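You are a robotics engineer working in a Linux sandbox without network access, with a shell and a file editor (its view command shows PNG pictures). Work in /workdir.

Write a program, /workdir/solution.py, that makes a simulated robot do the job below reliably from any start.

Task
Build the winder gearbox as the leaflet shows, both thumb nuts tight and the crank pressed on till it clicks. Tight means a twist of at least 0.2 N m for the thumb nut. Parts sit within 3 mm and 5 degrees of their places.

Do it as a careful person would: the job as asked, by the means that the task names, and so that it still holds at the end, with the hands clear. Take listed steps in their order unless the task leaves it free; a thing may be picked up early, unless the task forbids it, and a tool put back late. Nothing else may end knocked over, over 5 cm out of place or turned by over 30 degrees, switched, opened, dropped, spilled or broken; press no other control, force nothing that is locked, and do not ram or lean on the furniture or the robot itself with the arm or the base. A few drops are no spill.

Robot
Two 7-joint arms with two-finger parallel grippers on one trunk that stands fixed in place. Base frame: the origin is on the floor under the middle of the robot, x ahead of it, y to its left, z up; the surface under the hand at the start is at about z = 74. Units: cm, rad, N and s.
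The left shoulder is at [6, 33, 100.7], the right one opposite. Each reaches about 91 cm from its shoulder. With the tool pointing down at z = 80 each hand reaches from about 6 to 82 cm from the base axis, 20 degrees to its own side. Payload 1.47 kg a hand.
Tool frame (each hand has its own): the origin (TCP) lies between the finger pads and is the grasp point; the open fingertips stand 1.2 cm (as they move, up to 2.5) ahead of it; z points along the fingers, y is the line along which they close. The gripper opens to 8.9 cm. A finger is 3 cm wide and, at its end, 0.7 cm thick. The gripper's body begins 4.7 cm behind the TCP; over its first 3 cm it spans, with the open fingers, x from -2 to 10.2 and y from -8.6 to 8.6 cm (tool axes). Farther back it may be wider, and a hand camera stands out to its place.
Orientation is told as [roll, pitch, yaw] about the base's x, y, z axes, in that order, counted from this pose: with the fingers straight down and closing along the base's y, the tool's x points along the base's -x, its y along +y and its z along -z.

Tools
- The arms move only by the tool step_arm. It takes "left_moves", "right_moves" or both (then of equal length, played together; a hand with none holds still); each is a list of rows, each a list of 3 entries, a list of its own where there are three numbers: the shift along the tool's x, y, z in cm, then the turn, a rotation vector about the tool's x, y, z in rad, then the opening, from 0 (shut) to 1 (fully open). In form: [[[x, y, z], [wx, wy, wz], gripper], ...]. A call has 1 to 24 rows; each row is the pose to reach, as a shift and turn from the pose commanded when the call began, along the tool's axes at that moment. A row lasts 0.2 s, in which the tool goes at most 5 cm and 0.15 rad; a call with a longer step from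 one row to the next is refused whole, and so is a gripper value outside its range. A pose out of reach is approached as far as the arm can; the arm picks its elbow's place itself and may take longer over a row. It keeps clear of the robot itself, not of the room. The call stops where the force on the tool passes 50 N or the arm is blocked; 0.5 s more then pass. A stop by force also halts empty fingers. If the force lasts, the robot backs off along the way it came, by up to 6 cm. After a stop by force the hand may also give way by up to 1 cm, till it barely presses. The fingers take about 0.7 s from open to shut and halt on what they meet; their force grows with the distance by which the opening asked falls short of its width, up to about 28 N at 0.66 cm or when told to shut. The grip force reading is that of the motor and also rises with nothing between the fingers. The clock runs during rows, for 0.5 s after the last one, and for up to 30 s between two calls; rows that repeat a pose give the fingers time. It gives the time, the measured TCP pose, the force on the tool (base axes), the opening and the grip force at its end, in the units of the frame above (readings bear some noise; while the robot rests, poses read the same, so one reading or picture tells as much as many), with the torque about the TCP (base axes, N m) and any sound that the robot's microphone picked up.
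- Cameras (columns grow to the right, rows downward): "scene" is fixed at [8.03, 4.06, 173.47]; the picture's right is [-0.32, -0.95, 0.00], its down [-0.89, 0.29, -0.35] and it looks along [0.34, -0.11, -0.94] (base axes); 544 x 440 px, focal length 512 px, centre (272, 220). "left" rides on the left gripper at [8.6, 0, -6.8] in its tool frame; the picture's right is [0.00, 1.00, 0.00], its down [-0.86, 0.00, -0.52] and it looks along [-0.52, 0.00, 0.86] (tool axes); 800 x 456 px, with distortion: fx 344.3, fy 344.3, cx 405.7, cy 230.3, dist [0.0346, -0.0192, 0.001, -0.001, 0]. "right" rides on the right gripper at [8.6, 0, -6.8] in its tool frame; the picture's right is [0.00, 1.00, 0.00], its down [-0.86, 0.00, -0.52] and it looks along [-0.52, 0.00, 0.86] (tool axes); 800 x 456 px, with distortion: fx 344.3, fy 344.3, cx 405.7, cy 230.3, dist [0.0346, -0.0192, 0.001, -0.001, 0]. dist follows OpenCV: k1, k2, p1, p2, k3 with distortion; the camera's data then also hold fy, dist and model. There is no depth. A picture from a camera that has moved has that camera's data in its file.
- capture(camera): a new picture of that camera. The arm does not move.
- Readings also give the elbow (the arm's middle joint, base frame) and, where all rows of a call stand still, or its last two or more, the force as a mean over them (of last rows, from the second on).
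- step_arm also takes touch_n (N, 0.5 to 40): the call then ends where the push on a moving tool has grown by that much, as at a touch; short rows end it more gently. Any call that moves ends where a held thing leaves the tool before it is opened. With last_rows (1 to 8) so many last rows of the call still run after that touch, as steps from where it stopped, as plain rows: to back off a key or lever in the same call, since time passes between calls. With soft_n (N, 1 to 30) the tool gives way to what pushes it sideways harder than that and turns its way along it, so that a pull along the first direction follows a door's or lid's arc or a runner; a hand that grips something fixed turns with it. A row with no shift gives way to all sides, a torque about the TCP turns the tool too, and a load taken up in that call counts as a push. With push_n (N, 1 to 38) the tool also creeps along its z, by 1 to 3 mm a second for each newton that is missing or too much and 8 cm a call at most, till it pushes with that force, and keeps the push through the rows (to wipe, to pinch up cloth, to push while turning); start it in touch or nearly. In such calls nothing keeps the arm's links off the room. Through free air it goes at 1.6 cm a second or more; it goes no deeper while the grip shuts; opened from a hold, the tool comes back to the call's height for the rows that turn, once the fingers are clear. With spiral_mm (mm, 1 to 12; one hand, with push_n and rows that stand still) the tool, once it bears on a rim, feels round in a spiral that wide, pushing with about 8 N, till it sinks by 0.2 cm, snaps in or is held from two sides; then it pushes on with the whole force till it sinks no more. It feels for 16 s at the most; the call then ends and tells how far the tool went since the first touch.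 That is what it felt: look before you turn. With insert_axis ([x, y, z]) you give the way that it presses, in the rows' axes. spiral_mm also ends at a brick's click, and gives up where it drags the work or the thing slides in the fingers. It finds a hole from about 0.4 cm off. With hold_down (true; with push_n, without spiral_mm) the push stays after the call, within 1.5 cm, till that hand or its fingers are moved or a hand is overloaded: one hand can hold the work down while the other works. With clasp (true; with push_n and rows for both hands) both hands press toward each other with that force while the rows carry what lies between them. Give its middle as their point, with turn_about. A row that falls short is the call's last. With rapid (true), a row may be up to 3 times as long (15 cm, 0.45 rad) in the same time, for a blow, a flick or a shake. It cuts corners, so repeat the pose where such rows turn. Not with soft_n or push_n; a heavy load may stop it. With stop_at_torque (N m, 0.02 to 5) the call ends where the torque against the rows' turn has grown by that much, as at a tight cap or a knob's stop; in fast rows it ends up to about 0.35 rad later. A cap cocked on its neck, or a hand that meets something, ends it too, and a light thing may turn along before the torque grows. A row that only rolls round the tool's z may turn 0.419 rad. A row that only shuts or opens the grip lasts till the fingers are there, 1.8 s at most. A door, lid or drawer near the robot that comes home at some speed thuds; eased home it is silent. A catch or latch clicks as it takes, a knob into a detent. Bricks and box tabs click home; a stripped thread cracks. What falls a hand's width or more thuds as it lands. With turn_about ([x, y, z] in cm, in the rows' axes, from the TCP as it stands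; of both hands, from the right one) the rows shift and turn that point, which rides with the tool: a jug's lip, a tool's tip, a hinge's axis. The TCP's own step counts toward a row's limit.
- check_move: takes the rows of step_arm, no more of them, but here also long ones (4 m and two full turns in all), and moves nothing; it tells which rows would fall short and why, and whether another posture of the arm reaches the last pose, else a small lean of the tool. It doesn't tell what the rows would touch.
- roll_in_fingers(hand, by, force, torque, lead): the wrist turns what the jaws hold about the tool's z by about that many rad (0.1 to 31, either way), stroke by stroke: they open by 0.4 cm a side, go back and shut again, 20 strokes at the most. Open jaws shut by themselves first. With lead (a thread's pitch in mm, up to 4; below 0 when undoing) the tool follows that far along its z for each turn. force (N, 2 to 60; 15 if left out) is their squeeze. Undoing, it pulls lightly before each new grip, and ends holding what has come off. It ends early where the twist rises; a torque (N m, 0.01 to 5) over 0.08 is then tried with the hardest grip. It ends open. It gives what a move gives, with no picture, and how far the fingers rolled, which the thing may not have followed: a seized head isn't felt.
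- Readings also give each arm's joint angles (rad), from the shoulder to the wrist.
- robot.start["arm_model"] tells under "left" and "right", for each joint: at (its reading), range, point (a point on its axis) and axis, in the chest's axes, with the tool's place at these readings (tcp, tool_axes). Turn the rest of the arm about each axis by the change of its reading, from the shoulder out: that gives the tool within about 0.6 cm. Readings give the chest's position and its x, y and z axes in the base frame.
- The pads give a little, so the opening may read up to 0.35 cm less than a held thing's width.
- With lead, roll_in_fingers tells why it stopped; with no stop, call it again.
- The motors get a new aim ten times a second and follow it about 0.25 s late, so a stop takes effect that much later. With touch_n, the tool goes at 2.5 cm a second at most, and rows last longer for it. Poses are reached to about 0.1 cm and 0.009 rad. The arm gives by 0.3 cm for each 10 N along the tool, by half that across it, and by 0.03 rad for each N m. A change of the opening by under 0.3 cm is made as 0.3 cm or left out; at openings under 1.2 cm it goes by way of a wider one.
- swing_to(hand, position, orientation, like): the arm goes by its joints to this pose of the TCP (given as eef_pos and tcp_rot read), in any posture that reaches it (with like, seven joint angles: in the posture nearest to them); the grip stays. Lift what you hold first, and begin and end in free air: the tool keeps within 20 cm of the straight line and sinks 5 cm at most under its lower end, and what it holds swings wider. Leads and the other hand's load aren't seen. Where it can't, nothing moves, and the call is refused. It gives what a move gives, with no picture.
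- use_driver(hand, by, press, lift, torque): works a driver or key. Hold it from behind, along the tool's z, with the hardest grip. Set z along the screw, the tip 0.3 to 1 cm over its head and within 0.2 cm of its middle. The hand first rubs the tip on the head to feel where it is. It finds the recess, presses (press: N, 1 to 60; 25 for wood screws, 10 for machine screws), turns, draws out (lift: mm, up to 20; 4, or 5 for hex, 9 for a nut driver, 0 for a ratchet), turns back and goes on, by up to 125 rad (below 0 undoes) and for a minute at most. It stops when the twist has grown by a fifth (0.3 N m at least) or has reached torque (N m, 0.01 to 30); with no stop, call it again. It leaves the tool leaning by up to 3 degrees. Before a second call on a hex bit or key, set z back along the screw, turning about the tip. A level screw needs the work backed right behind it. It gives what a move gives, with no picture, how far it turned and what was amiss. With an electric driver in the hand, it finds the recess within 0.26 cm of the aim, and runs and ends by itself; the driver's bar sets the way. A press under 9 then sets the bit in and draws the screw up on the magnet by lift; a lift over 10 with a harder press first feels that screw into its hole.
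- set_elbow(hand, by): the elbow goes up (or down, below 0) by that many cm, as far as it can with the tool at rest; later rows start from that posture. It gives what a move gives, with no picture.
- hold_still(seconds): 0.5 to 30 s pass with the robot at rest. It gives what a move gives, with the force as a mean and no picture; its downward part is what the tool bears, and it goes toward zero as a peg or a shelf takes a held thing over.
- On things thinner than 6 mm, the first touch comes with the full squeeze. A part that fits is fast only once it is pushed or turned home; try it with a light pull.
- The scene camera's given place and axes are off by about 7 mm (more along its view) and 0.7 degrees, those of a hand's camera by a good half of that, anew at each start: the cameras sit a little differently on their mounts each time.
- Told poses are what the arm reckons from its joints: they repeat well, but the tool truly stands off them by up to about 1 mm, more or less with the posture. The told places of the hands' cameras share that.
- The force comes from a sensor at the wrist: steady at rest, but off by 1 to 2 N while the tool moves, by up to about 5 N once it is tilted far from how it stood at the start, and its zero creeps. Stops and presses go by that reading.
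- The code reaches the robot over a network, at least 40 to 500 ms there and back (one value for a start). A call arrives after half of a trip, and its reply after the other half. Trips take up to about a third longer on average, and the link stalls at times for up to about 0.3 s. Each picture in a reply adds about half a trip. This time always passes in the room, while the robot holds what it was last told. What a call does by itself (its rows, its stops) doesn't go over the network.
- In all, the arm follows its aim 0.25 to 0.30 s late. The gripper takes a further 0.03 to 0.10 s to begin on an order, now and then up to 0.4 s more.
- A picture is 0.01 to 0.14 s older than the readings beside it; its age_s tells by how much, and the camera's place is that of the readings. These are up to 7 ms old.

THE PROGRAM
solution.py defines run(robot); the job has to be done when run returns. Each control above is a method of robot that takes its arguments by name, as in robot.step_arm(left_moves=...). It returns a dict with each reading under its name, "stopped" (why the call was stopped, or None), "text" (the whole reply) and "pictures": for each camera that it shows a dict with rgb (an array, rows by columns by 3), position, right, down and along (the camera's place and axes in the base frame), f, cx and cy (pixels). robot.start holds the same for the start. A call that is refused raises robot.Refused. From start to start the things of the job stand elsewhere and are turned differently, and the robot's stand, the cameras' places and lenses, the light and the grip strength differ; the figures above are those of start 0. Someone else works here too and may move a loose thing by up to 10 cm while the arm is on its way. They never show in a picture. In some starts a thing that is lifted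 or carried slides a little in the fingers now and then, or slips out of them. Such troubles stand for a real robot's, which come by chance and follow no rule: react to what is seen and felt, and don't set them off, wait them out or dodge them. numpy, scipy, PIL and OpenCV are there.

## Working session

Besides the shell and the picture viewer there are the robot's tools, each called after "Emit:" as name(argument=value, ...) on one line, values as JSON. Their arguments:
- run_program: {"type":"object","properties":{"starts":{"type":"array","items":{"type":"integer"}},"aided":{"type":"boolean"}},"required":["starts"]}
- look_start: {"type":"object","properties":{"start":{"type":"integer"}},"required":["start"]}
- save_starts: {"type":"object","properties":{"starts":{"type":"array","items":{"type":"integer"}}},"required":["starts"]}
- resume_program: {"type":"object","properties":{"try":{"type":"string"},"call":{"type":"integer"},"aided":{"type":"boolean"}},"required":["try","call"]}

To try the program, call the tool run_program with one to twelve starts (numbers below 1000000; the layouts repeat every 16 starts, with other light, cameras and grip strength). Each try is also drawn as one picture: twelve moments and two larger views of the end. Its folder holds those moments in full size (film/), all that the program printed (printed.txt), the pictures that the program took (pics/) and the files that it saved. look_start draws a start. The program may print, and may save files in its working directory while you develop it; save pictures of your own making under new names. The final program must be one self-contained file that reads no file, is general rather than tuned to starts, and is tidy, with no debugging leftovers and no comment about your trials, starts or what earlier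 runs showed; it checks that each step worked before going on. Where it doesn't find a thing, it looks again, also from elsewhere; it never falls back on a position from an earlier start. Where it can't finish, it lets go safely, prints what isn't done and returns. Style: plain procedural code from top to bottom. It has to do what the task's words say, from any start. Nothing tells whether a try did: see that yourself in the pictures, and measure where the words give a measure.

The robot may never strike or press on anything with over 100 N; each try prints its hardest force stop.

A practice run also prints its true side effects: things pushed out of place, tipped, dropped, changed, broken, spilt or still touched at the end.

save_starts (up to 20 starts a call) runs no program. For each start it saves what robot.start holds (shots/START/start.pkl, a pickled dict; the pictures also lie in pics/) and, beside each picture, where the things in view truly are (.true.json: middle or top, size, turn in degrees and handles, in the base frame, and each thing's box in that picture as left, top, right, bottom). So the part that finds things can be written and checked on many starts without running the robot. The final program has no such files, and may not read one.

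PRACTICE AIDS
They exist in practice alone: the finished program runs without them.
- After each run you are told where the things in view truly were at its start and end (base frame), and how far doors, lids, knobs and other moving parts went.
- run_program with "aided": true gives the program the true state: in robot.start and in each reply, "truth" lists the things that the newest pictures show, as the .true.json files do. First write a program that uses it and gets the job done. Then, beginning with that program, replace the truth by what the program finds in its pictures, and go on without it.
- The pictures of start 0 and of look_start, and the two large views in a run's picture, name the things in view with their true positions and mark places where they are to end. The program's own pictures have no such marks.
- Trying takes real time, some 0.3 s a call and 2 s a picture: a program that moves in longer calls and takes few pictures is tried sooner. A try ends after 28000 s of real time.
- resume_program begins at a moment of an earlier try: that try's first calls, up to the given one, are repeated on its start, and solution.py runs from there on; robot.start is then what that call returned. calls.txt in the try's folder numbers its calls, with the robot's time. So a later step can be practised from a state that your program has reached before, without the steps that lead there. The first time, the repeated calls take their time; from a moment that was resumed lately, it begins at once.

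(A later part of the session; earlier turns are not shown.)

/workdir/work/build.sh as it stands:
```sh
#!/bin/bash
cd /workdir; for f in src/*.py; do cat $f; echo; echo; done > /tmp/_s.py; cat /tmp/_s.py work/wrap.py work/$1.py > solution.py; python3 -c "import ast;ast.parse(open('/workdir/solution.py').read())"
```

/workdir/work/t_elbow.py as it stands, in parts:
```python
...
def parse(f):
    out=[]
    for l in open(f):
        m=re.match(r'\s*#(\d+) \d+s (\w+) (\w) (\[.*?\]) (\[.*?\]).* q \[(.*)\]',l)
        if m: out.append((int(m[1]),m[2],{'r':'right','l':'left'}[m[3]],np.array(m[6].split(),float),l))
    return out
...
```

```bash
cd /workdir; ls runs/026_start9 runs/031*; sed -n 851,1060p runs/026_start9/log.txt | cut -c1-200
```

```text
runs/026_start9:
calls.txt
ck_0.pkl
ck_1.pkl
ck_10.pkl
ck_11.pkl
ck_2.pkl
ck_3.pkl
ck_4.pkl
ck_5.pkl
ck_6.pkl
ck_7.pkl
ck_8.pkl
ck_9.pkl
ck_end.pkl
film
film.png
log.txt
pics
printed.txt
solution.py
v001.pkl
v002.pkl
v003.pkl
v004.pkl
v005.pkl
v006.pkl
v007.pkl
v008.pkl
v009.pkl
v010.pkl
v011.pkl
v012.pkl
v013.pkl
v014.pkl
v015.pkl
v016.pkl
v017.pkl
v018.pkl
v019.pkl
v020.pkl
v021.pkl
v022.pkl
v023.pkl
v024.pkl
v025.pkl
v026.pkl
v027.pkl
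v028.pkl
v029.pkl
v030.pkl
v031.pkl
v032.pkl
v033.pkl
v034.pkl
v035.pkl
v036.pkl
v037.pkl
v038.pkl
v039.pkl
v040.pkl
v041.pkl
v042.pkl
v043.pkl
v044.pkl
v045.pkl
v046.pkl
v047.pkl
v048.pkl
v049.pkl
v050.pkl
v051.pkl
v052.pkl
v053.pkl
v054.pkl
v055.pkl
v056.pkl
v057.pkl
v058.pkl
v059.pkl
v060.pkl
v061.pkl
v062.pkl
v063.pkl
v064.pkl
v065.pkl
v066.pkl
v067.pkl
v068.pkl
v069.pkl
v070.pkl
v071.pkl
v072.pkl
v073.pkl
v074.pkl
v075.pkl
v076.pkl
v077.pkl
v078.pkl
v079.pkl
v080.pkl
v081.pkl
v082.pkl
v083.pkl
v084.pkl
v085.pkl
v086.pkl
v087.pkl
v088.pkl
v089.pkl
v090.pkl
v091.pkl
v092.pkl
v093.pkl
v094.pkl
v095.pkl
v096.pkl
v097.pkl
v098.pkl
v099.pkl
v100.pkl
v101.pkl
v102.pkl
v103.pkl
v104.pkl
v105.pkl
v106.pkl
v107.pkl
v108.pkl
v109.pkl
v110.pkl
v111.pkl
v112.pkl
v113.pkl
v114.pkl
v115.pkl
v116.pkl
v117.pkl
v118.pkl
v119.pkl
v120.pkl
v121.pkl
v122.pkl
v123.pkl
v124.pkl
v125.pkl
v126.pkl
v127.pkl
v128.pkl
v129.pkl
v130.pkl
v131.pkl
v132.pkl
v133.pkl
v134.pkl
v135.pkl
v136.pkl
v137.pkl
v138.pkl
v139.pkl
v140.pkl
v141.pkl
v142.pkl
v143.pkl
v144.pkl
v145.pkl
v146.pkl
v147.pkl
v148.pkl
v149.pkl
v150.pkl
v151.pkl
v152.pkl
v153.pkl
v154.pkl
v155.pkl
v156.pkl
v157.pkl
v158.pkl
v159.pkl
v160.pkl
v161.pkl
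v162.pkl
v163.pkl
v164.pkl
v165.pkl
v166.pkl
v167.pkl
v168.pkl
v169.pkl
v170.pkl
v171.pkl
v172.pkl
v173.pkl
v174.pkl
v175.pkl
v176.pkl
v177.pkl
v178.pkl
v179.pkl
v180.pkl
v181.pkl
v182.pkl
v183.pkl
v184.pkl
v185.pkl
v186.pkl
v187.pkl
v188.pkl
v189.pkl
v190.pkl
v191.pkl
v192.pkl
v193.pkl
v194.pkl
v195.pkl
v196.pkl
v197.pkl
v198.pkl
v199.pkl
v200.pkl
v201.pkl
v202.pkl
v203.pkl
v204.pkl
v205.pkl
v206.pkl
v207.pkl
v208.pkl
v209.pkl
v210.pkl
v211.pkl
v212.pkl
v213.pkl
v214.pkl
v215.pkl
v216.pkl
v217.pkl
v218.pkl
v219.pkl
v220.pkl
v221.pkl
v222.pkl
v223.pkl
v224.pkl
v225.pkl
v226.pkl
v227.pkl
v228.pkl
v229.pkl
v230.pkl
v231.pkl
v232.pkl
v233.pkl
v234.pkl
v235.pkl
v236.pkl
v237.pkl
v238.pkl
v239.pkl
v240.pkl
v241.pkl
v242.pkl
v243.pkl
v244.pkl
v245.pkl
v246.pkl
v247.pkl
v248.pkl
v249.pkl
v250.pkl
v251.pkl
v252.pkl
v253.pkl
v254.pkl
v255.pkl
v256.pkl
v257.pkl
v258.pkl
v259.pkl
v260.pkl
v261.pkl
v262.pkl
v263.pkl
v264.pkl
v265.pkl
v266.pkl
v267.pkl
v268.pkl
v269.pkl
v270.pkl
v271.pkl
v272.pkl
v273.pkl
v274.pkl
v275.pkl
v276.pkl
v277.pkl
v278.pkl
v279.pkl
v280.pkl
v281.pkl
v282.pkl
v283.pkl
v284.pkl
v285.pkl
v286.pkl
v287.pkl
v288.pkl
v289.pkl
v290.pkl
v291.pkl
v292.pkl
v293.pkl
v294.pkl
v295.pkl
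v296.pkl
v297.pkl
v298.pkl
v299.pkl
v300.pkl
v301.pkl
v302.pkl
v303.pkl
v304.pkl
v305.pkl
v306.pkl
v307.pkl
v308.pkl
v309.pkl
v310.pkl
v311.pkl
v312.pkl
v313.pkl
v314.pkl
v315.pkl
v316.pkl
v317.pkl
v318.pkl
v319.pkl
v320.pkl
v321.pkl
v322.pkl
v323.pkl
v324.pkl
v325.pkl
v326.pkl
v327.pkl
v328.pkl
v329.pkl
v330.pkl
v331.pkl
v332.pkl
v333.pkl
v334.pkl
v335.pkl
v336.pkl
v337.pkl
v338.pkl
v339.pkl
v340.pkl
v341.pkl
v342.pkl
v343.pkl
v344.pkl
v345.pkl
v346.pkl
v347.pkl
v348.pkl
v349.pkl
v350.pkl
v351.pkl
v352.pkl
v353.pkl
v354.pkl
v355.pkl
v356.pkl
v357.pkl
v358.pkl
v359.pkl
v360.pkl
v361.pkl
v362.pkl
v363.pkl
v364.pkl
v365.pkl
v366.pkl
v367.pkl
v368.pkl
v369.pkl
v370.pkl
v371.pkl
v372.pkl
v373.pkl
v374.pkl
v375.pkl
v376.pkl
v377.pkl
v378.pkl
v379.pkl
v380.pkl
v381.pkl
v382.pkl
v383.pkl
v384.pkl
v385.pkl
v386.pkl
v387.pkl
v388.pkl
v389.pkl
v390.pkl
v391.pkl
v392.pkl
v393.pkl
v394.pkl
v395.pkl
v396.pkl
v397.pkl
v398.pkl
v399.pkl
v400.pkl
v401.pkl
v402.pkl
v403.pkl
v404.pkl
v405.pkl
v406.pkl
v407.pkl
v408.pkl
v409.pkl
v410.pkl
v411.pkl
v412.pkl
v413.pkl
v414.pkl
v415.pkl
v416.pkl
v417.pkl
v418.pkl
v419.pkl
v420.pkl
v421.pkl
v422.pkl
v423.pkl
v424.pkl
v425.pkl
v426.pkl
v427.pkl

runs/031_start9:
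calls.txt
ck_11.pkl
ck_end.pkl
film
film.png
log.txt
pics
printed.txt
solution.py
v428.pkl
v429.pkl
v430.pkl
v431.pkl
v432.pkl
v433.pkl
v434.pkl
v435.pkl
v436.pkl
v437.pkl
v438.pkl
v439.pkl
v440.pkl
v441.pkl
v442.pkl
v443.pkl
v444.pkl
v445.pkl
v446.pkl
v447.pkl
v448.pkl
v449.pkl
v450.pkl
v451.pkl
v452.pkl
v453.pkl
v454.pkl
v455.pkl
v456.pkl
v457.pkl
v458.pkl
v459.pkl
CHECKPOINT 9 call 559
PICK bearing [46.86  -5.328 74.   ] [ 0. -0.  1.] -0.0 left fit (0, 0, 0.24) 5.8 -0.0 [0. 0. 0.]
  #560 1020s swin r [32.97, -33.02, 104.01] [-0.003, -0.007, 1.569] F [-0.6, -0.7, 0.0] Mz 0.02 w 2.59    q [-0.218 -0.744  0.15   2.449  0.108  1.428  1.449]
  #561 1021s step l [33.0, 39.97, 104.01] [0.0, 0.003, -1.571] F [-0.2, -0.1, 0.2] Mz 0.0 w 3.97    q [-0.265 -0.696  0.01   2.429  0.003  1.408  1.312]
  #562 1024s swin l [47.7, 22.35, 99.98] [-0.002, -0.002, 2.351] F [0.1, -0.4, -0.1] Mz 0.0 w 3.97    q [ 0.236 -0.15   0.014  2.11   0.     1.183 -0.541]
  #563 1028s swin l [46.87, -5.38, 87.69] [0.003, 0.003, 0.003] F [-0.2, -0.2, 0.2] Mz 0.0 w 3.97    q [ 0.717  0.394  0.042  1.789 -0.021  0.963 -2.37 ]
  view 129 left
   at [46.857 -5.331 74.   ] [-0. -0.  1.] -0.0
  #565 1030s step l [46.89, -5.37, 78.77] [0.0, 0.002, -0.003] F [0.3, -0.3, 0.2] Mz 0.01 w 3.97    q [ 0.703  0.536  0.054  1.854 -0.04   0.754 -2.365]
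  view 130 left
   at [46.81  -5.354 74.   ] [-0.  0.  1.] -0.0
  #567 1031s step l [46.85, -5.36, 77.8] [0.0, 0.0, -0.003] F [0.4, 0.3, 0.5] Mz 0.02 w 3.97    q [ 0.703  0.553  0.056  1.861 -0.044  0.73  -2.363]
  #568 1033s step l [46.83, -5.32, 76.75] [0.0, 0.002, -0.003] F [0.0, -0.1, 0.1] Mz 0.0 w 3.97 {'touch_n': 3.5}   q [ 0.702  0.574  0.056  1.862 -0.047  0.707 -2.36 ]
  #569 1034s step l [46.83, -5.31, 76.75] [0.0, 0.002, -0.003] F [0.0, -0.1, 0.3] Mz 0.0 w 2.56    q [ 0.702  0.574  0.056  1.862 -0.047  0.707 -2.36 ]
  #570 1036s step l [46.78, -5.33, 85.3] [0.002, 0.002, -0.003] F [0.0, 0.0, -0.3] Mz 0.0 w 2.56    q [ 0.719  0.422  0.04   1.82  -0.021  0.899 -2.375]
FIT bearing [3.63 0.   6.4 ] left
  #571 1038s swin l [46.93, -7.03, 85.9] [0.002, 0.002, 1.417] F [0.0, 0.0, -0.4] Mz 0.0 w 2.56    q [ 0.733  0.452  0.045  1.758 -0.023  0.934 -0.935]
  #572 1041s swin l [46.88, -8.65, 86.44] [0.002, 0.0, 2.833] F [0.2, -0.1, -0.2] Mz 0.01 w 2.56    q [ 0.771  0.48   0.028  1.696 -0.014  0.963  0.496]
DEV DROP bearing [46.88 -8.65 86.44]
  #573 1042s step l [46.94, -8.97, 86.54] [0.002, 0.0, 3.084] F [0.2, 0.3, 0.6] Mz -0.01 w 3.55   heard: thud q [ 0.806  0.487 -0.012  1.684  0.007  0.969  0.735]
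  #574 1044s step l [46.9, -9.0, 86.53] [0.002, 0.0, 3.082] F [0.0, -0.1, 0.3] Mz -0.01 w 0.0    q [ 0.808  0.487 -0.01   1.684  0.007  0.969  0.735]
>> Trouble: the bearing has slipped out of the fingers.
SEARCH ['bearing']
  #575 1046s swin l [33.04, 40.03, 104.05] [0.0, -0.003, -1.573] F [-0.2, 0.2, 0.3] Mz 0.01 w 0.0    q [-0.267 -0.693  0.007  2.426  0.009  1.408  1.307]
  #576 1048s swin r [52.77, -10.42, 107.37] [0.012, 0.0, 2.136] F [-0.5, -0.5, -0.3] Mz 0.02 w 2.59    q [ 0.44   0.154  0.01   1.545 -0.003  1.454  1.457]
  #577 1051s swin r [46.89, -8.96, 92.97] [0.0, 0.0, 1.573] F [-0.5, -0.6, 0.1] Mz 0.03 w 2.59    q [ 1.548  0.105 -1.044  2.087  0.108  1.004  2.019]
  view 131 right
  #579 1055s swin r [49.26, -23.48, 93.24] [-0.644, -0.094, -3.109] F [-0.4, -0.3, -0.2] Mz -0.02 w 2.59    q [ 1.178  0.209 -1.321  2.136  0.846  1.326 -0.538]
  view 132 right
  #581 1057s swin r [46.88, -8.98, 93.0] [0.0, -0.001, -1.569] F [-0.6, -0.7, -0.2] Mz 0.02 w 2.59    q [ 1.508  0.099 -1.     2.086  0.096  1.005 -1.115]
  view 133 right
   candidates bearing [131, 132, 133] [(0.89, 47.6, -8.3, 74.8, 1.0), (0.82, 47.6, -8.3, 74.8, 1.0), (0.4, 55.6, 0.4, 75.5, 0.21)]
PICK bearing [ 36.812 -25.993  74.   ] [-0.  0.  1.] -0.0 right fit (0, 0, 0.24) 2.1 -1.83 [-0. -0.  0.]
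  #583 1061s step r [46.87, -9.0, 92.99] [-0.002, -0.001, -1.571] F [-0.5, -0.6, 0.0] Mz 0.02 w 3.92    q [ 1.506  0.099 -1.     2.087  0.098  1.005 -1.114]
  #584 1064s swin r [36.84, -25.97, 87.69] [0.0, 0.0, -1.834] F [-0.6, -0.3, 0.0] Mz 0.02 w 3.92    q [-0.562 -0.548  0.789  2.686  0.483  0.922 -1.466]
  view 134 right
   at [ 36.79  -25.969  74.   ] [-0. -0.  1.] -0.0
  #586 1066s step r [36.75, -25.91, 78.82] [-0.002, 0.0, -1.834] F [-0.5, -0.5, 0.1] Mz 0.02 w 3.92    q [-0.688 -0.213  0.984  2.782  0.372  0.51  -1.349]
  view 135 right
   at [ 36.804 -26.057  74.   ] [-0. -0.  1.] -0.0
  #588 1068s step r [36.8, -26.08, 77.86] [-0.002, 0.0, -1.834] F [-0.6, -0.5, -0.1] Mz 0.02 w 3.92    q [-0.728 -0.159  1.014  2.791  0.312  0.456 -1.311]
  #589 1070s step r [36.83, -26.08, 76.74] [0.0, 0.0, -1.833] F [-0.7, -0.6, 0.0] Mz 0.03 w 3.92 {'touch_n': 3.5}   q [-0.789 -0.089  1.054  2.798  0.201  0.396 -1.23 ]
  #590 1071s step r [36.83, -26.09, 76.75] [0.0, 0.0, -1.834] F [-0.6, -0.6, 0.3] Mz 0.03 w 2.53    q [-0.787 -0.089  1.052  2.798  0.201  0.396 -1.23 ]
  #591 1073s step r [36.86, -26.06, 85.29] [0.0, 0.002, -1.834] F [-0.8, -0.4, -0.2] Mz 0.02 w 2.53    q [-0.581 -0.482  0.836  2.719  0.49   0.82  -1.461]
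FIT bearing [3.63 0.   6.4 ] right
  #592 1075s swin r [46.69, -10.91, 87.15] [0.0, -0.003, -1.56] F [-0.6, -0.6, -0.2] Mz 0.02 w 2.53    q [ 0.728  0.106 -0.234  2.208  0.028  0.831 -1.103]
  view 136 right
   held was [ 0.013 -0.     2.744] [-0.  0. -1.] 1.308 tool-aim [ 0.052  0.006 -0.014]
     fit bearing 0.83 [-0.047  0.066  2.744] [ 0.  0. -1.] 1.308
     fit bearing 0.83 [-0.058  0.066  2.751] [ 0.004  0.    -1.   ] 1.308
   held now [-0.047  0.066  2.744] [ 0.  0. -1.] 1.308
   base moves [ 0.022 -0.015] -0.0028
  #594 1077s step r [53.66, -10.83, 87.16] [0.002, 0.003, -1.562] F [-0.9, -0.5, 0.1] Mz 0.02 w 2.53    q [ 0.653  0.297 -0.234  1.96   0.091  0.892 -1.208]
  #595 1080s step r [53.68, -10.8, 84.51] [0.0, 0.003, -1.562] F [-0.7, -0.4, -0.1] Mz 0.02 w 2.53 {'touch_n': 4}   q [ 0.644  0.339 -0.223  1.983  0.105  0.829 -1.216]
   goal [ 53.639 -10.808  83.144]
  #596 1082s step r [53.69, -10.85, 83.59] [0.002, 0.003, -1.562] F [-1.3, -1.2, 1.8] Mz 0.03 w 2.53 {'touch_n': 2.5}   q [ 0.641  0.356 -0.22   1.991  0.108  0.803 -1.22 ]
  #597 1084s step r [53.67, -10.84, 83.42] [0.0, 0.003, -1.562] F [-0.8, -0.5, 0.1] Mz 0.03 w 3.84    q [ 0.641  0.358 -0.218  1.991  0.11   0.801 -1.22 ]
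  #598 1085s step r [53.66, -10.82, 84.91] [0.002, 0.003, -1.562] F [-0.8, -0.3, -0.3] Mz 0.02 w 3.84    q [ 0.641  0.332 -0.22   1.981  0.099  0.836 -1.213]
  #599 1086s step r [53.67, -10.81, 84.91] [0.002, 0.003, -1.562] F [-0.9, -0.2, -0.1] Mz 0.03 w 1.52    q [ 0.641  0.332 -0.22   1.979  0.099  0.838 -1.213]
  #600 1087s step r [53.76, -10.87, 84.93] [0.0, 0.003, -1.562] F [-0.9, -0.5, -0.2] Mz 0.02 w 1.52    q [ 0.639  0.335 -0.22   1.977  0.099  0.838 -1.215]
  #601 1088s step r [53.7, -10.82, 84.39] [0.0, 0.003, -1.562] F [-0.9, -0.3, 0.2] Mz 0.01 w 1.52 {'touch_n': 4}   q [ 0.639  0.342 -0.218  1.983  0.101  0.826 -1.215]
  #602 1091s step r [53.73, -10.87, 83.69] [0.0, 0.003, -1.562] F [-0.7, -0.4, 0.5] Mz 0.02 w 1.52 {'touch_n': 3} stopped in row 9 (right hand): the force on the tool changed by as much as was asked  
   TOP off -0.016
  #603 1092s step r [53.7, -10.9, 86.93] [0.002, 0.003, -1.562] F [-0.7, -0.4, 0.0] Mz 0.02 w 1.52    q [ 0.635  0.298 -0.216  1.963  0.086  0.887 -1.206]
CHECKPOINT 10 call 603
PICK bearing [47.598 -8.332 74.   ] [0. 0. 1.] 0.0 left put down (0, 0, 0.24) 21.2 -3.14 [-0.  -0.8  0. ]
  #604 1097s swin r [33.0, -33.02, 103.98] [-0.003, 0.0, 1.571] F [-0.7, -0.4, -0.1] Mz 0.02 w 1.52    q [-0.222 -0.744  0.155  2.449  0.108  1.428  1.449]
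  #605 1098s step l [33.03, 40.02, 104.03] [-0.002, -0.002, -1.575] F [0.5, 0.0, 0.3] Mz 0.01 w 3.87    q [-0.265 -0.691  0.007  2.426  0.007  1.412  1.306]
  #606 1101s swin l [38.53, -8.37, 84.65] [0.002, 0.801, -3.138] F [0.7, 0.0, 0.1] Mz 0.0 w 3.87    q [ 1.     0.264  0.108  2.231 -1.344  0.745  2.197]
  view 137 left
   at [47.539 -8.416 74.   ] [ 0. -0.  1.] 0.0
  #608 1103s step l [44.51, -8.46, 78.79] [0.002, 0.799, -3.136] F [0.7, 0.1, 0.1] Mz -0.03 w 3.87    q [ 0.939  0.482  0.038  2.089 -1.518  0.653  2.295]
  view 138 left
   at [47.526 -8.382 74.   ] [-0. -0.  1.] 0.0
  #610 1104s step l [45.29, -8.35, 78.12] [0.002, 0.801, -3.138] F [0.8, 0.1, 0.0] Mz -0.01 w 3.87    q [ 0.932  0.508  0.03   2.07  -1.539  0.641  2.306]
  #611 1107s step l [46.45, -8.34, 76.95] [0.002, 0.8, -3.136] F [0.9, 0.3, 0.0] Mz -0.02 w 3.87 {'touch_n': 3.5}   q [ 0.92   0.552  0.019  2.037 -1.566  0.625  2.321]
  #612 1108s step l [46.43, -8.36, 76.96] [0.002, 0.8, -3.136] F [0.8, 0.3, 0.1] Mz -0.02 w 2.53    q [ 0.92   0.552  0.019  2.037 -1.566  0.625  2.321]
  #613 1110s step l [46.35, -8.34, 85.46] [0.002, 0.799, -3.138] F [0.6, 0.6, -0.4] Mz -0.06 w 2.53    q [ 0.888  0.347  0.061  2.094 -1.368  0.654  2.077]
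PUT DOWN
  #614 1111s swin l [38.32, -7.98, 85.27] [0.009, 0.785, -3.133] F [0.7, 0.7, -0.4] Mz -0.07 w 2.53    q [ 0.969  0.234  0.133  2.25  -1.319  0.735  2.169]
DEV DROP bearing [38.32 -7.98 85.27]
  #615 1112s step l [32.54, -6.42, 85.05] [0.011, 0.785, -3.133] F [0.9, 0.3, -0.3] Mz -0.02 w 3.52    q [ 1.026  0.14   0.194  2.375 -1.279  0.791  2.25 ]
  #616 1114s step l [32.55, -6.46, 85.05] [0.009, 0.784, -3.133] F [0.9, 0.3, -0.3] Mz -0.02 w 0.0    q [ 1.025  0.141  0.194  2.374 -1.276  0.791  2.246]
>> Trouble: the bearing has slipped out of the fingers.
  #617 1115s step l [32.46, -6.48, 87.21] [0.009, 0.784, -3.133] F [1.0, 0.3, -0.3] Mz -0.03 w 0.0    q [ 1.021  0.087  0.202  2.377 -1.216  0.803  2.176]
SEARCH ['bearing']
  #618 1118s swin l [33.01, 40.04, 103.94] [0.0, 0.0, -1.571] F [0.1, -0.2, -0.2] Mz -0.01 w 0.0    q [-0.264 -0.696  0.007  2.429  0.003  1.408  1.312]
  #619 1120s swin r [32.56, -6.46, 93.02] [0.0, 0.0, 1.567] F [-0.5, -0.5, 0.3] Mz 0.01 w 1.52    q [ 0.414 -0.29   0.354  2.431  0.119  0.986  2.262]
  view 139 right
  #621 1124s swin r [38.44, -19.87, 93.21] [-0.606, -0.248, -3.067] F [-0.6, -0.3, -0.3] Mz -0.04 w 1.52    q [-0.447 -0.208  0.445  2.403  0.693  1.319 -0.337]
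  view 140 right
  #623 1127s swin r [32.54, -6.48, 93.01] [0.003, 0.0, -1.571] F [-0.4, -0.5, 0.1] Mz 0.02 w 1.52    q [ 0.415 -0.293  0.353  2.435  0.117  0.984 -0.881]
  view 141 right
   candidates bearing [139, 140, 141] [(0.89, 35.2, -7.7, 74.8, 1.0), (0.87, 35.2, -7.7, 74.9, 1.0), (0.42, 52.2, -3.0, 79.2, 0.77)]
PICK bearing [35.238 -7.694 74.   ] [ 0. -0.  1.] -0.0 right fit (0, 0, 0.24) 2.5 -1.57 [0. 0. 0.]
  #625 1130s step r [32.54, -6.49, 93.01] [0.001, 0.0, -1.571] F [-0.6, -0.6, 0.0] Mz 0.01 w 3.92    q [ 0.414 -0.293  0.353  2.435  0.12   0.984 -0.883]
  #626 1132s swin r [35.24, -7.65, 87.7] [0.0, 0.0, -1.569] F [-0.8, -0.6, 0.0] Mz 0.02 w 3.92    q [ 1.377 -0.182 -0.658  2.477 -0.154  0.815 -0.74 ]
  view 142 right
   at [35.258 -7.768 74.   ] [-0. -0.  1.] -0.0
  #628 1134s step r [35.31, -7.81, 78.82] [-0.002, -0.002, -1.571] F [-0.7, -0.6, -0.2] Mz 0.03 w 3.92    q [ 1.375  0.098 -0.651  2.55   0.119  0.52  -0.948]
  view 143 right
   at [35.3   -7.815 74.   ] [-0. -0.  1.] -0.0
  #630 1135s step r [35.31, -7.78, 77.8] [0.0, 0.0, -1.571] F [-0.7, -0.6, 0.3] Mz 0.02 w 3.92    q [ 1.363  0.136 -0.63   2.552  0.171  0.487 -0.986]
  #631 1137s step r [35.3, -7.75, 76.75] [0.0, 0.0, -1.571] F [-0.8, -0.5, 0.0] Mz 0.02 w 3.92 {'touch_n': 3.5}   q [ 1.346  0.173 -0.604  2.55   0.223  0.457 -1.025]
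  #632 1138s step r [35.3, -7.75, 76.75] [0.0, 0.0, -1.571] F [-0.7, -0.6, 0.2] Mz 0.02 w 2.53    q [ 1.346  0.173 -0.606  2.552  0.223  0.457 -1.025]
  #633 1140s step r [35.3, -7.83, 85.28] [0.0, 0.0, -1.571] F [-0.7, -0.4, -0.2] Mz 0.01 w 2.53    q [ 1.346 -0.117 -0.639  2.506 -0.105  0.731 -0.782]
FIT bearing [0.  0.  6.4] right
  #634 1142s swin r [46.68, -7.22, 87.16] [0.004, -0.002, -1.568] F [-0.7, -0.6, -0.3] Mz 0.02 w 2.53    q [ 0.785  0.162 -0.225  2.14   0.044  0.841 -1.04 ]
  view 144 right
   held was [-0.033  0.     2.744] [-0. -0. -1.] 1.571 tool-aim [ 0.051  0.033 -0.005]
     fit bearing 0.81 [-0.089  0.068  2.744] [ 0.  0. -1.] 1.571
     fit bearing 0.82 [-0.153  0.068  2.792] [ 0.015  0.    -1.   ] 1.571
   held now [-0.089  0.068  2.744] [ 0.  0. -1.] 1.571
   base moves [-0.013 -0.   ] 0.0003
  #636 1144s step r [53.63, -7.09, 87.12] [0.004, -0.002, -1.568] F [-0.9, -0.4, -0.2] Mz 0.04 w 2.53    q [ 0.707  0.347 -0.227  1.888  0.093  0.915 -1.14 ]
  #637 1146s step r [53.65, -7.12, 84.58] [0.003, -0.002, -1.569] F [-0.5, -0.8, -0.1] Mz 0.02 w 2.53 {'touch_n': 4}   q [ 0.698  0.386 -0.218  1.913  0.105  0.852 -1.145]
   goal [53.607 -7.136 83.144]
  #638 1148s step r [53.68, -7.11, 84.01] [0.003, -0.002, -1.569] F [-0.8, -0.6, 0.1] Mz 0.03 w 2.53 {'touch_n': 2.5} stopped in row 8 (right hand): the force on the tool changed by as much as was ask
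  #639 1149s step r [53.66, -7.11, 84.2] [0.003, -0.002, -1.569] F [-0.6, -0.6, -0.3] Mz 0.01 w 2.53    q [ 0.695  0.393 -0.215  1.915  0.105  0.843 -1.147]
  #640 1150s step r [53.75, -7.16, 84.18] [0.003, -0.002, -1.569] F [-0.7, -0.5, -0.2] Mz 0.01 w 2.53    q [ 0.693  0.394 -0.215  1.913  0.105  0.843 -1.148]
  #641 1153s step r [53.79, -7.11, 83.67] [0.003, -0.002, -1.569] F [-0.6, -0.5, 0.3] Mz 0.01 w 2.53 {'touch_n': 2.5} stopped in row 7 (right hand): the force on the tool changed by as much as was ask
  #642 1154s step r [53.79, -7.11, 83.66] [0.003, -0.002, -1.569] F [-0.6, -0.5, 0.0] Mz 0.01 w 3.84    q [ 0.691  0.405 -0.211  1.913  0.108  0.833 -1.148]
  #643 1155s step r [53.77, -7.21, 84.88] [0.004, -0.001, -1.567] F [-0.7, -0.7, -0.1] Mz 0.02 w 3.84    q [ 0.691  0.384 -0.213  1.906  0.099  0.86  -1.145]
  #644 1156s step r [53.7, -7.16, 84.89] [0.004, -0.002, -1.569] F [-0.7, -0.6, 0.0] Mz 0.02 w 1.52    q [ 0.691  0.382 -0.213  1.908  0.099  0.86  -1.143]
  #645 1157s step r [53.68, -7.24, 84.9] [0.004, -0.002, -1.569] F [-0.6, -0.5, 0.0] Mz 0.02 w 1.52    q [ 0.691  0.38  -0.213  1.911  0.099  0.859 -1.145]
  #646 1158s step r [53.68, -7.23, 84.39] [0.004, -0.002, -1.569] F [-0.5, -0.6, -0.1] Mz 0.02 w 1.52 {'touch_n': 4}   q [ 0.689  0.389 -0.211  1.915  0.101  0.846 -1.147]
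  #647 1161s step r [53.72, -7.23, 83.7] [0.004, -0.002, -1.569] F [-0.8, -0.5, 0.6] Mz 0.02 w 1.52 {'touch_n': 3} stopped in row 9 (right hand): the force on the tool changed by as much as was asked 
   TOP off -0.006
  #648 1162s step r [53.72, -7.24, 86.86] [0.006, -0.002, -1.569] F [-0.6, -0.6, -0.3] Mz 0.01 w 1.52    q [ 0.686  0.351 -0.209  1.892  0.086  0.906 -1.136]
CHECKPOINT 11 call 648
>> Trouble: no bearing is to be had.
SEARCH ['bearing']
  #649 1164s swin r [59.69, -9.74, 92.99] [0.004, 0.0, -1.567] F [-0.7, -0.5, 0.0] Mz 0.01 w 1.52    q [ 0.592  0.422 -0.222  1.6    0.098  1.126 -1.227]
  view 145 right
  #651 1167s swin r [46.23, -15.6, 93.26] [-0.295, 0.587, 3.056] F [-0.6, -0.5, 0.0] Mz 0.03 w 1.52    q [-0.117 -0.38   0.682  2.714  0.991  0.143 -0.344]
  view 146 right
  #653 1171s swin r [59.72, -9.73, 93.01] [0.0, -0.003, 1.571] F [-0.8, -0.6, -0.1] Mz 0.01 w 1.52    q [ 0.597  0.426 -0.232  1.599  0.11   1.129  1.911]
  view 147 right
   candidates bearing [145, 146, 147] [(0.89, 59.7, -9.7, 74.8, 1.0), (0.83, 59.7, -9.7, 74.8, 1.0), (0.36, 54.8, -6.2, 84.2, 0.39)]
>> Trouble: no bearing is to be had.
SEARCH ['bearing']
  #655 1174s swin r [59.7, -9.72, 93.02] [0.0, -0.005, 1.571] F [-0.7, -0.5, -0.1] Mz 0.01 w 1.52    q [ 0.597  0.424 -0.232  1.599  0.11   1.129  1.909]
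  view 148 right
  #657 1178s swin r [60.3, -24.34, 93.23] [-0.653, -0.024, -3.135] F [-0.7, -0.3, -0.1] Mz -0.05 w 1.52    q [ 0.752  0.599 -1.07   1.737  1.124  1.531 -0.616]
  view 149 right
  #659 1180s swin r [59.72, -9.77, 93.03] [0.002, 0.0, -1.569] F [-0.8, -0.5, -0.1] Mz 0.01 w 1.52    q [ 0.585  0.424 -0.216  1.597  0.098  1.129 -1.225]
  view 150 right
   candidates bearing [148, 149, 150] [(0.79, 59.7, -9.7, 74.8, 1.0), (0.69, 59.7, -9.7, 74.8, 1.0), (0.39, 53.5, -3.1, 81.4, 0.21)]
>> Trouble: no bearing is to be had.
SEARCH ['bearing']
  #661 1184s swin r [49.41, 0.67, 93.31] [-0.494, -0.441, 0.115] F [-0.8, -0.6, -0.1] Mz 0.11 w 1.52    q [ 1.107  0.349 -0.241  1.796 -0.627  1.155 -1.962]
  view 151 right
  #663 1186s swin r [59.69, -9.72, 93.0] [-0.002, -0.002, -1.569] F [-0.6, -0.5, 0.1] Mz 0.01 w 1.52    q [ 0.599  0.428 -0.23   1.593  0.105  1.136 -1.23 ]
  view 152 right
  #665 1189s swin r [59.66, -9.68, 92.95] [0.0, -0.005, -3.142] F [-0.6, -0.7, -0.4] Mz 0.0 w 1.52    q [ 0.63   0.433 -0.271  1.592  0.126  1.138  0.33 ]
  #666 1192s swin r [59.69, -9.72, 92.97] [0.0, -0.003, 1.569] F [-0.7, -0.7, -0.1] Mz 0.01 w 1.52    q [ 0.614  0.426 -0.251  1.6    0.117  1.129  1.908]
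  view 153 right
   candidates bearing [151, 152, 153] [(0.73, 59.7, -9.8, 74.8, 1.0), (0.43, 59.7, -9.7, 74.8, 1.0), (0.33, 54.6, -9.1, 84.1, 0.95)]
>> Trouble: no bearing is to be had.
SEARCH ['bearing']
  #668 1195s swin r [59.69, -9.73, 92.96] [0.0, -0.003, 1.571] F [-0.7, -0.7, -0.2] Mz 0.01 w 1.52    q [ 0.614  0.426 -0.251  1.6    0.117  1.129  1.906]
  view 154 right
  #670 1199s swin r [60.24, -24.41, 93.27] [-0.649, -0.026, -3.135] F [-0.7, -0.5, -0.2] Mz -0.06 w 1.52    q [ 0.752  0.597 -1.07   1.737  1.119  1.529 -0.614]
  view 155 right
  #672 1202s swin r [59.67, -9.76, 93.02] [-0.004, -0.002, -1.567] F [-0.9, -0.4, 0.0] Mz 0.0 w 1.52    q [ 0.579  0.426 -0.209  1.592  0.094  1.136 -1.225]
  view 156 right
   candidates bearing [154, 155, 156] [(0.62, 59.7, -9.7, 74.8, 1.0), (0.54, 59.7, -9.7, 74.8, 1.0), (0.43, 54.8, -6.2, 84.1, 0.38)]
>> Trouble: no bearing is to be had.
SEARCH ['bearing']
  #674 1204s swin r [59.71, -9.74, 93.02] [-0.004, 0.0, -1.569] F [-0.8, -0.5, 0.0] Mz 0.01 w 1.52    q [ 0.579  0.428 -0.209  1.59   0.096  1.136 -1.223]
  view 157 right
  #676 1207s swin r [46.21, -15.62, 93.28] [-0.297, 0.592, 3.051] F [-0.8, -0.6, 0.0] Mz 0.03 w 1.52    q [-0.12  -0.38   0.688  2.716  1.009  0.136 -0.354]
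  view 158 right
  #678 1211s swin r [59.72, -9.7, 92.97] [-0.002, -0.002, 1.569] F [-0.7, -0.5, -0.1] Mz 0.0 w 1.52    q [ 0.595  0.426 -0.227  1.599  0.105  1.127  1.916]
  view 159 right
   candidates bearing [157, 158, 159] [(0.58, 59.7, -9.7, 74.8, 1.0), (0.5, 59.7, -9.7, 74.7, 1.0), (0.36, 54.7, -9.1, 84.1, 0.95)]
>> Trouble: no bearing is to be had.
SEARCH ['bearing']
  #680 1214s swin r [59.71, -9.71, 92.97] [-0.002, -0.002, 1.569] F [-0.8, -0.5, 0.1] Mz 0.0 w 1.52    q [ 0.595  0.424 -0.227  1.6    0.105  1.126  1.915]
  view 160 right
  #682 1219s swin r [60.25, -24.37, 93.25] [-0.649, -0.025, -3.137] F [-1.0, -0.6, -0.6] Mz -0.08 w 1.52    q [ 0.756  0.599 -1.075  1.738  1.124  1.529 -0.614]
  view 161 right
  #684 1221s swin r [59.69, -9.72, 92.98] [0.002, -0.005, -1.567] F [-0.7, -0.6, 0.0] Mz 0.01 w 1.52    q [ 0.588  0.426 -0.215  1.595  0.091  1.133 -1.222]
  view 162 right
   candidates bearing [160, 161, 162] [(0.47, 59.7, -9.7, 74.8, 1.0), (0.38, 59.7, -9.7, 74.8, 1.0), (0.36, 53.6, -3.3, 81.3, 0.22)]
  #686 1226s swin r [33.01, -33.01, 104.0] [-0.002, -0.004, 1.571] F [-0.6, -0.5, 0.2] Mz 0.02 w 1.52    q [-0.227 -0.742  0.157  2.447  0.112  1.429  1.445]
  #687 1229s swin l [52.76, -4.31, 98.26] [0.279, -0.214, -1.6] F [0.8, 0.2, 0.1] Mz -0.03 w 0.0    q [ 0.651  0.182  0.024  1.894 -0.01   0.717  2.251]
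  view 163 left
  #689 1232s swin l [52.83, -4.26, 98.18] [0.221, 0.271, -3.112] F [0.6, 0.0, -0.2] Mz -0.02 w 0.0    q [ 0.599  0.185  0.077  1.89  -0.023  0.719  0.688]
  #690 1235s swin l [52.73, -4.27, 98.29] [-0.278, 0.213, 1.538] F [0.5, 0.0, 0.0] Mz -0.01 w 0.0    q [ 0.627  0.182  0.049  1.892 -0.014  0.721 -0.892]
  view 164 left
  #692 1238s swin l [46.31, 0.91, 96.49] [-0.443, -0.496, 0.11] F [0.4, 0.0, -0.5] Mz -0.01 w 0.0    q [ 0.628 -0.147  0.047  2.51   0.038  0.126 -2.503]
  view 165 left
   candidates bearing [160, 161, 162, 163, 164, 165] [(0.48, 59.7, -9.7, 74.8, 1.0), (0.37, 59.7, -9.7, 74.8, 1.0), (0.36, 53.2, -3.4, 81.7, -0.01)]
  #694 1242s swin l [47.01, 24.11, 99.78] [-0.178, 0.272, 2.328] F [0.6, 0.2, 0.1] Mz -0.01 w 0.0    q [ 0.192 -0.417  0.017  2.466  0.016  0.77  -0.588]
  #695 1246s swin l [33.0, 40.09, 104.06] [0.004, -0.002, -1.567] F [0.5, 0.0, -0.1] Mz 0.0 w 0.0    q [-0.269 -0.696  0.007  2.428  0.007  1.408  1.311]
  #696 1249s swin r [59.61, -9.8, 86.97] [0.004, 0.0, 1.566] F [-0.5, -0.5, 0.0] Mz 0.01 w 1.52    q [ 0.585  0.487 -0.211  1.682  0.119  0.988  1.908]
  view 166 right
  #698 1253s swin r [60.04, -20.78, 88.49] [-0.653, -0.023, -3.133] F [-0.7, -0.5, -0.1] Mz -0.05 w 1.52    q [ 0.475  0.464 -0.567  1.826  0.977  1.223 -0.557]
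  view 167 right
  #700 1256s swin r [59.67, -9.84, 87.07] [0.0, -0.003, -1.571] F [-0.6, -0.4, 0.0] Mz 0.0 w 1.52    q [ 0.576  0.483 -0.199  1.682  0.106  0.986 -1.232]
  view 168 right
   candidates bearing [160, 161, 162, 163, 164, 165, 166, 167, 168] [(0.51, 59.7, -9.7, 74.8, 1.0), (0.42, 59.7, -9.7, 74.8, 1.0), (0.37, 55.7, -4.0, 78.9, -0.16)]
>> Trouble: no bearing is to be had.
SEARCH ['bearing']
  #702 1258s swin r [59.68, -9.8, 93.05] [0.003, -0.002, -1.573] F [-0.5, -0.4, 0.0] Mz 0.02 w 1.52    q [ 0.571  0.419 -0.197  1.6    0.087  1.127 -1.216]
  view 169 right
  #704 1262s swin r [60.25, -24.4, 93.28] [-0.653, -0.021, -3.133] F [-0.7, -0.2, -0.2] Mz -0.05 w 1.52    q [ 0.756  0.6   -1.079  1.738  1.127  1.532 -0.621]
  view 170 right
  #706 1266s swin r [59.66, -9.69, 93.06] [0.0, 0.0, 1.569] F [-0.6, -0.6, -0.1] Mz 0.02 w 1.52    q [ 0.611  0.426 -0.246  1.597  0.112  1.133  1.913]
```

View /workdir/runs/026_start9/film.png

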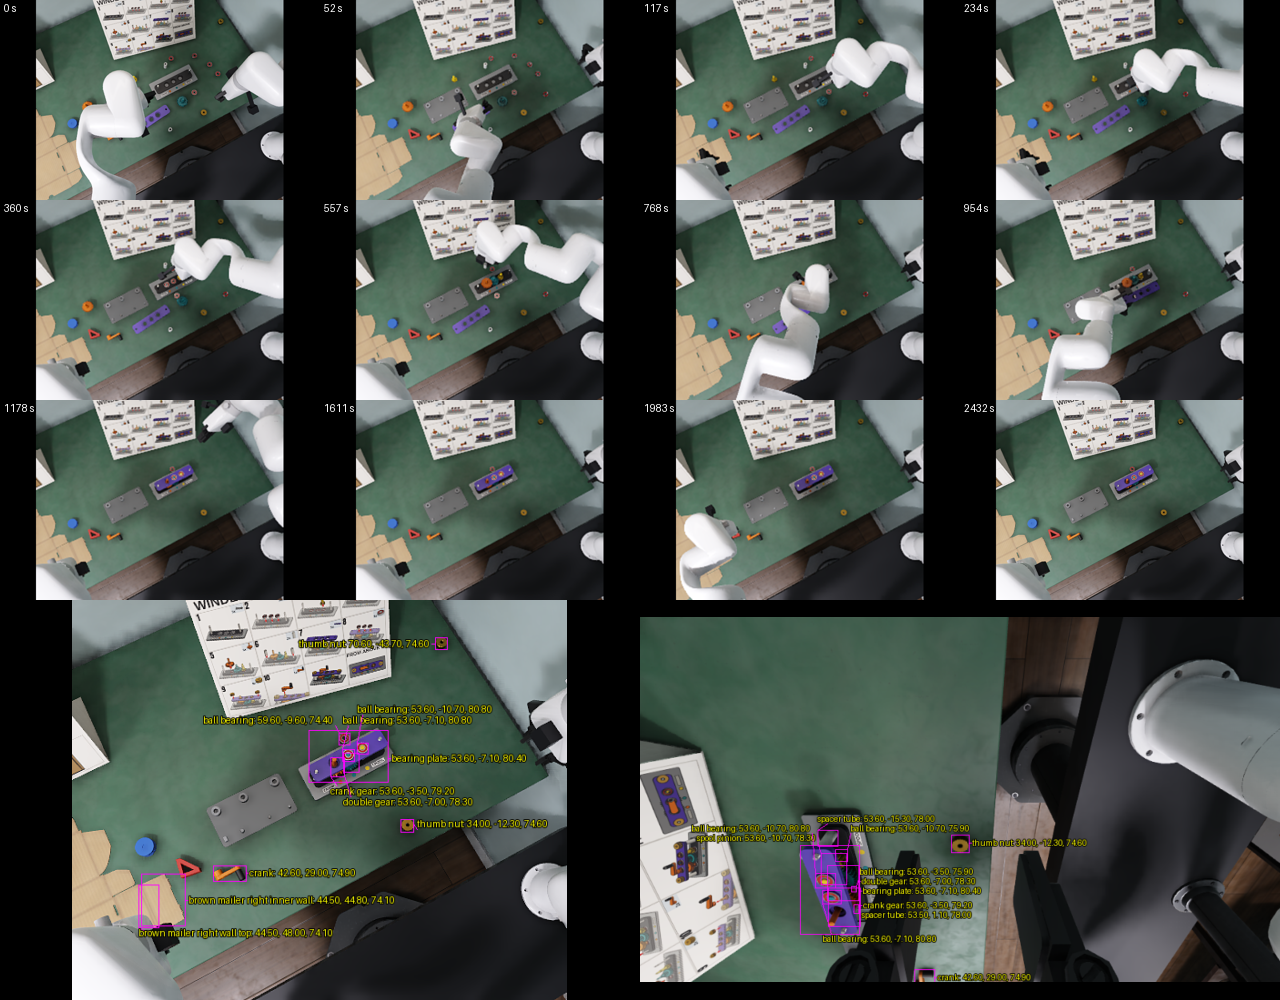

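```bash
cd /workdir; sed -n 1060,1780p runs/026_start9/log.txt | grep -vE "^  view|candidates|swin" | cut -c1-200 | head -150
```

```text
>> Trouble: no bearing is to be had.
SEARCH ['bearing']
PICK bearing [49.944 -9.823 83.775] [ 0.13  -0.047  0.99 ] -0.01 right fit (0, 0, 0.24) 3.0 -1.32 [0.047 0.131 0.   ]
  #806 1465s step r [33.02, -15.05, 94.04] [0.0, -0.001, -1.573] F [-0.5, -0.6, -0.1] Mz 0.02 w 3.92    q [ 0.044 -0.538  0.496  2.56   0.278  1.082 -1.223]
>> Trouble: the bearing is not where it was.
SEARCH ['bearing']
PICK bearing [49.989 -9.827 83.735] [ 0.132 -0.054  0.99 ] -0.01 right fit (0, 0, 0.24) 3.3 -1.85 [0.055 0.133 0.   ]
  #874 1592s step r [32.97, -15.01, 94.01] [-0.002, 0.002, -1.571] F [-0.5, -0.6, -0.1] Mz 0.01 w 3.92    q [ 0.045 -0.538  0.494  2.56   0.283  1.084 -1.227]
>> Trouble: the bearing is not where it was.
SEARCH ['bearing']
SEARCH ['bearing']
>> Trouble: no bearing is to be had.
SEARCH ['bearing']
SEARCH ['bearing']
>> Trouble: no bearing is to be had.
>> Not fitted: bearing, thumb nut, thumb nut, crank.
CHECKPOINT end call 1335
CPU 151.176991414
```

View /workdir/runs/031_start9/film.png

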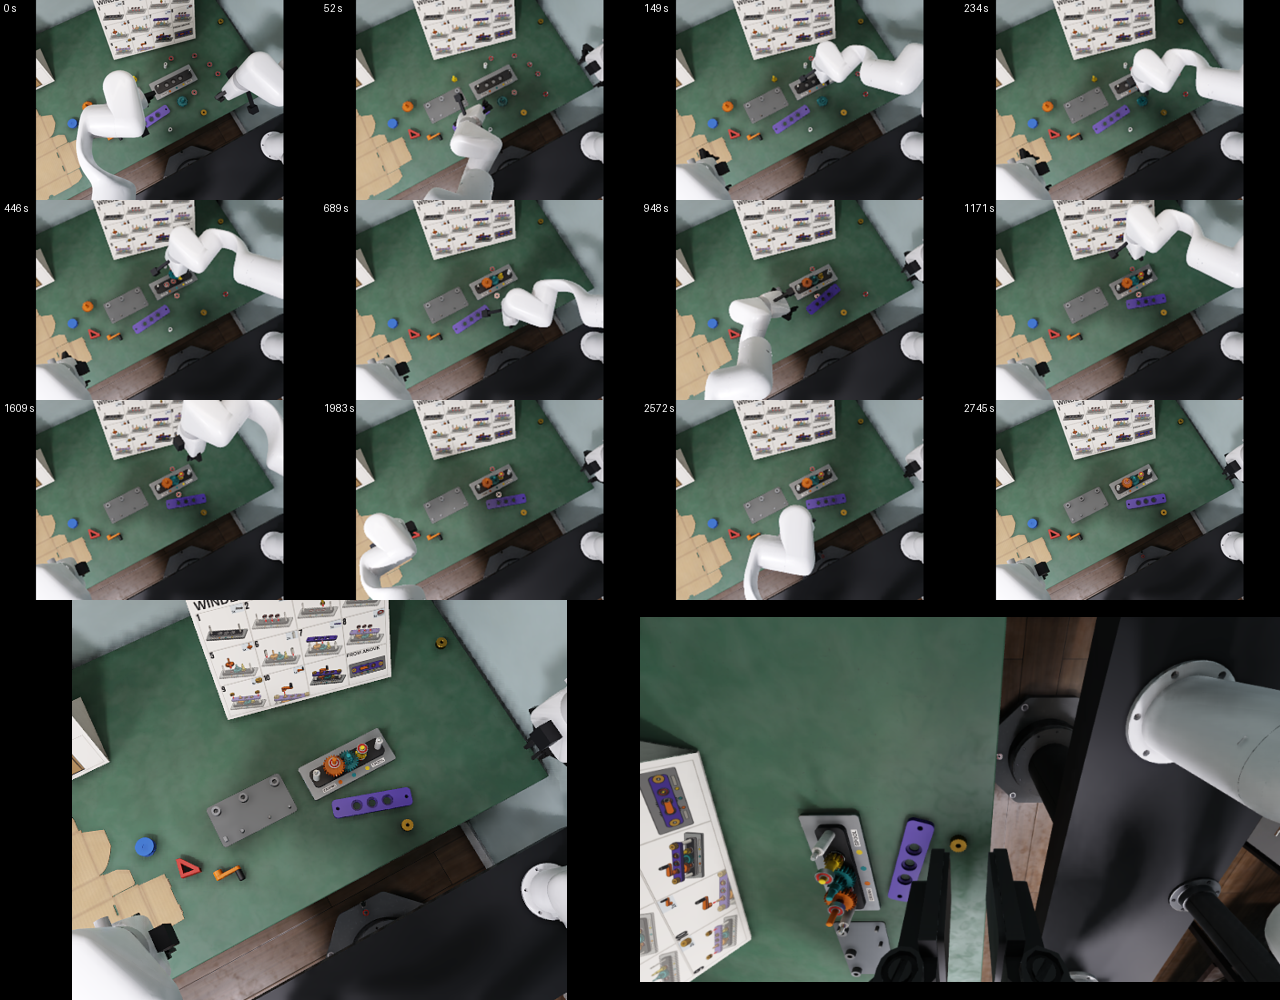

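```bash
cd /workdir; head -5 runs/031_start9/calls.txt; wc -l runs/031_start9/calls.txt runs/026_start9/calls.txt; sed -n 460,468p runs/031_start9/calls.txt | cut -c1-250; echo; sed -n 460,468p runs/026_start9/calls.txt | cut -c1-250; echo; sed -n 520,527p runs/031_start9/calls.txt | cut -c1-250; echo; sed -n 520,527p runs/026_start9/calls.txt | cut -c1-250
```

```text
1 3.2 s swing_to
2 6.4 s swing_to
3 9.8 s swing_to
4 13.3 s swing_to
5 13.6 s capture
 1508 runs/031_start9/calls.txt
 1335 runs/026_start9/calls.txt
 2843 total
460 835.3 s step_arm
461 837.1 s step_arm
462 839.5 s swing_to
463 839.8 s capture
464 841.2 s step_arm
465 842.2 s step_arm
466 844.5 s step_arm
467 846.9 s swing_to
468 849.0 s swing_to

460 834.4 s step_arm
461 836.2 s step_arm
462 838.0 s swing_to
463 838.3 s capture
464 839.6 s step_arm
465 841.1 s step_arm
466 843.0 s step_arm
467 845.5 s swing_to
468 847.5 s swing_to

520 950.5 s step_arm
521 950.8 s capture
522 952.0 s step_arm
523 954.5 s step_arm
524 956.1 s step_arm
525 957.9 s step_arm
526 961.4 s swing_to
527 965.0 s swing_to

520 948.4 s step_arm
521 948.7 s capture
522 950.0 s step_arm
523 952.5 s step_arm
524 954.4 s step_arm
525 956.2 s step_arm
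526 959.7 s swing_to
527 963.3 s swing_to
```

```bash
cd /workdir; cat work/rs.sh; cat work/e9.py; work/rs.sh e9 none 0 15; python -c "import ast;ast.parse(open('solution.py').read())"; tail -30 solution.py
```

```text
#!/bin/bash
# rs.sh script run step last : build for a resume and tell the call number
cd /workdir; sed -i "1s/.*/RESUME=('$2',$3); LAST=$4/" work/$1.py; [ "$2" = none ] && sed -i "1s/.*/RESUME=None; LAST=$4/" work/$1.py; work/build.sh $1; [ "$2" = none ] || grep "CHECKPOINT $3 " runs/$2/log.txt
RESUME=('024_start10',14); LAST=15
_run, _install, _begin, _survey, ALL = run, install, begin, survey, list(STEPS)
SEEN=set()
def install(*step):
    k=ALL.index(step)
    if k not in SEEN: SEEN.add(k); checkpoint(str(k))
    return _install(*step)
def survey():
    if not RESUME: _survey(); tell_parts()
def begin(robot):
    if RESUME: restore(robot,'/workdir/runs/%s/ck_%d.pkl'%RESUME); state.setdefault('heard','')
    else: _begin(robot)
_print=print
def print(*a,**k):
    if k: return _print(*a,**k)
    note('>>',*a)
    if not a[0].startswith('Trouble'): _print(*a)
def run(robot):
    STEPS[:]=ALL[RESUME[1] if RESUME else 0:LAST]
    try: _run(Spy(robot)); checkpoint('end'); note('CPU',_time.process_time())
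    except Exception: note(traceback.format_exc()); _print('CRASH')
def checkpoint(name):
    pickle.dump(({k: v for k, v in state.items() if k not in ('robot', 'now')}, CALLS[0], VIEWS[0]), open('ck_%s.pkl' % name, 'wb'))
    note('CHECKPOINT', name, 'call', CALLS[0])
def restore(robot, path):
    s, CALLS[0], VIEWS[0] = pickle.load(open(path, 'rb')); state.update(s); state.update(robot=robot, now=robot.start); state.setdefault('denied', []); [p.setdefault('tried', []) for p in state['parts']]
def tell_parts():
    for p in state['parts']:
        T = p['pose']
        note('   ', p['kind'], None if T is None else (apply(T, (body_of(p['kind']).min(0) + body_of(p['kind']).max(0)) / 2), round(np.degrees(np.arccos(min(1, T[2, 2]))))))
RESUME=None; LAST=15
_run, _install, _begin, _survey, ALL = run, install, begin, survey, list(STEPS)
SEEN=set()
def install(*step):
    k=ALL.index(step)
    if k not in SEEN: SEEN.add(k); checkpoint(str(k))
    return _install(*step)
def survey():
    if not RESUME: _survey(); tell_parts()
def begin(robot):
    if RESUME: restore(robot,'/workdir/runs/%s/ck_%d.pkl'%RESUME); state.setdefault('heard','')
    else: _begin(robot)
_print=print
def print(*a,**k):
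    if k: return _print(*a,**k)
    note('>>',*a)
    if not a[0].startswith('Trouble'): _print(*a)
def run(robot):
    STEPS[:]=ALL[RESUME[1] if RESUME else 0:LAST]
    try: _run(Spy(robot)); checkpoint('end'); note('CPU',_time.process_time())
    except Exception: note(traceback.format_exc()); _print('CRASH')
```

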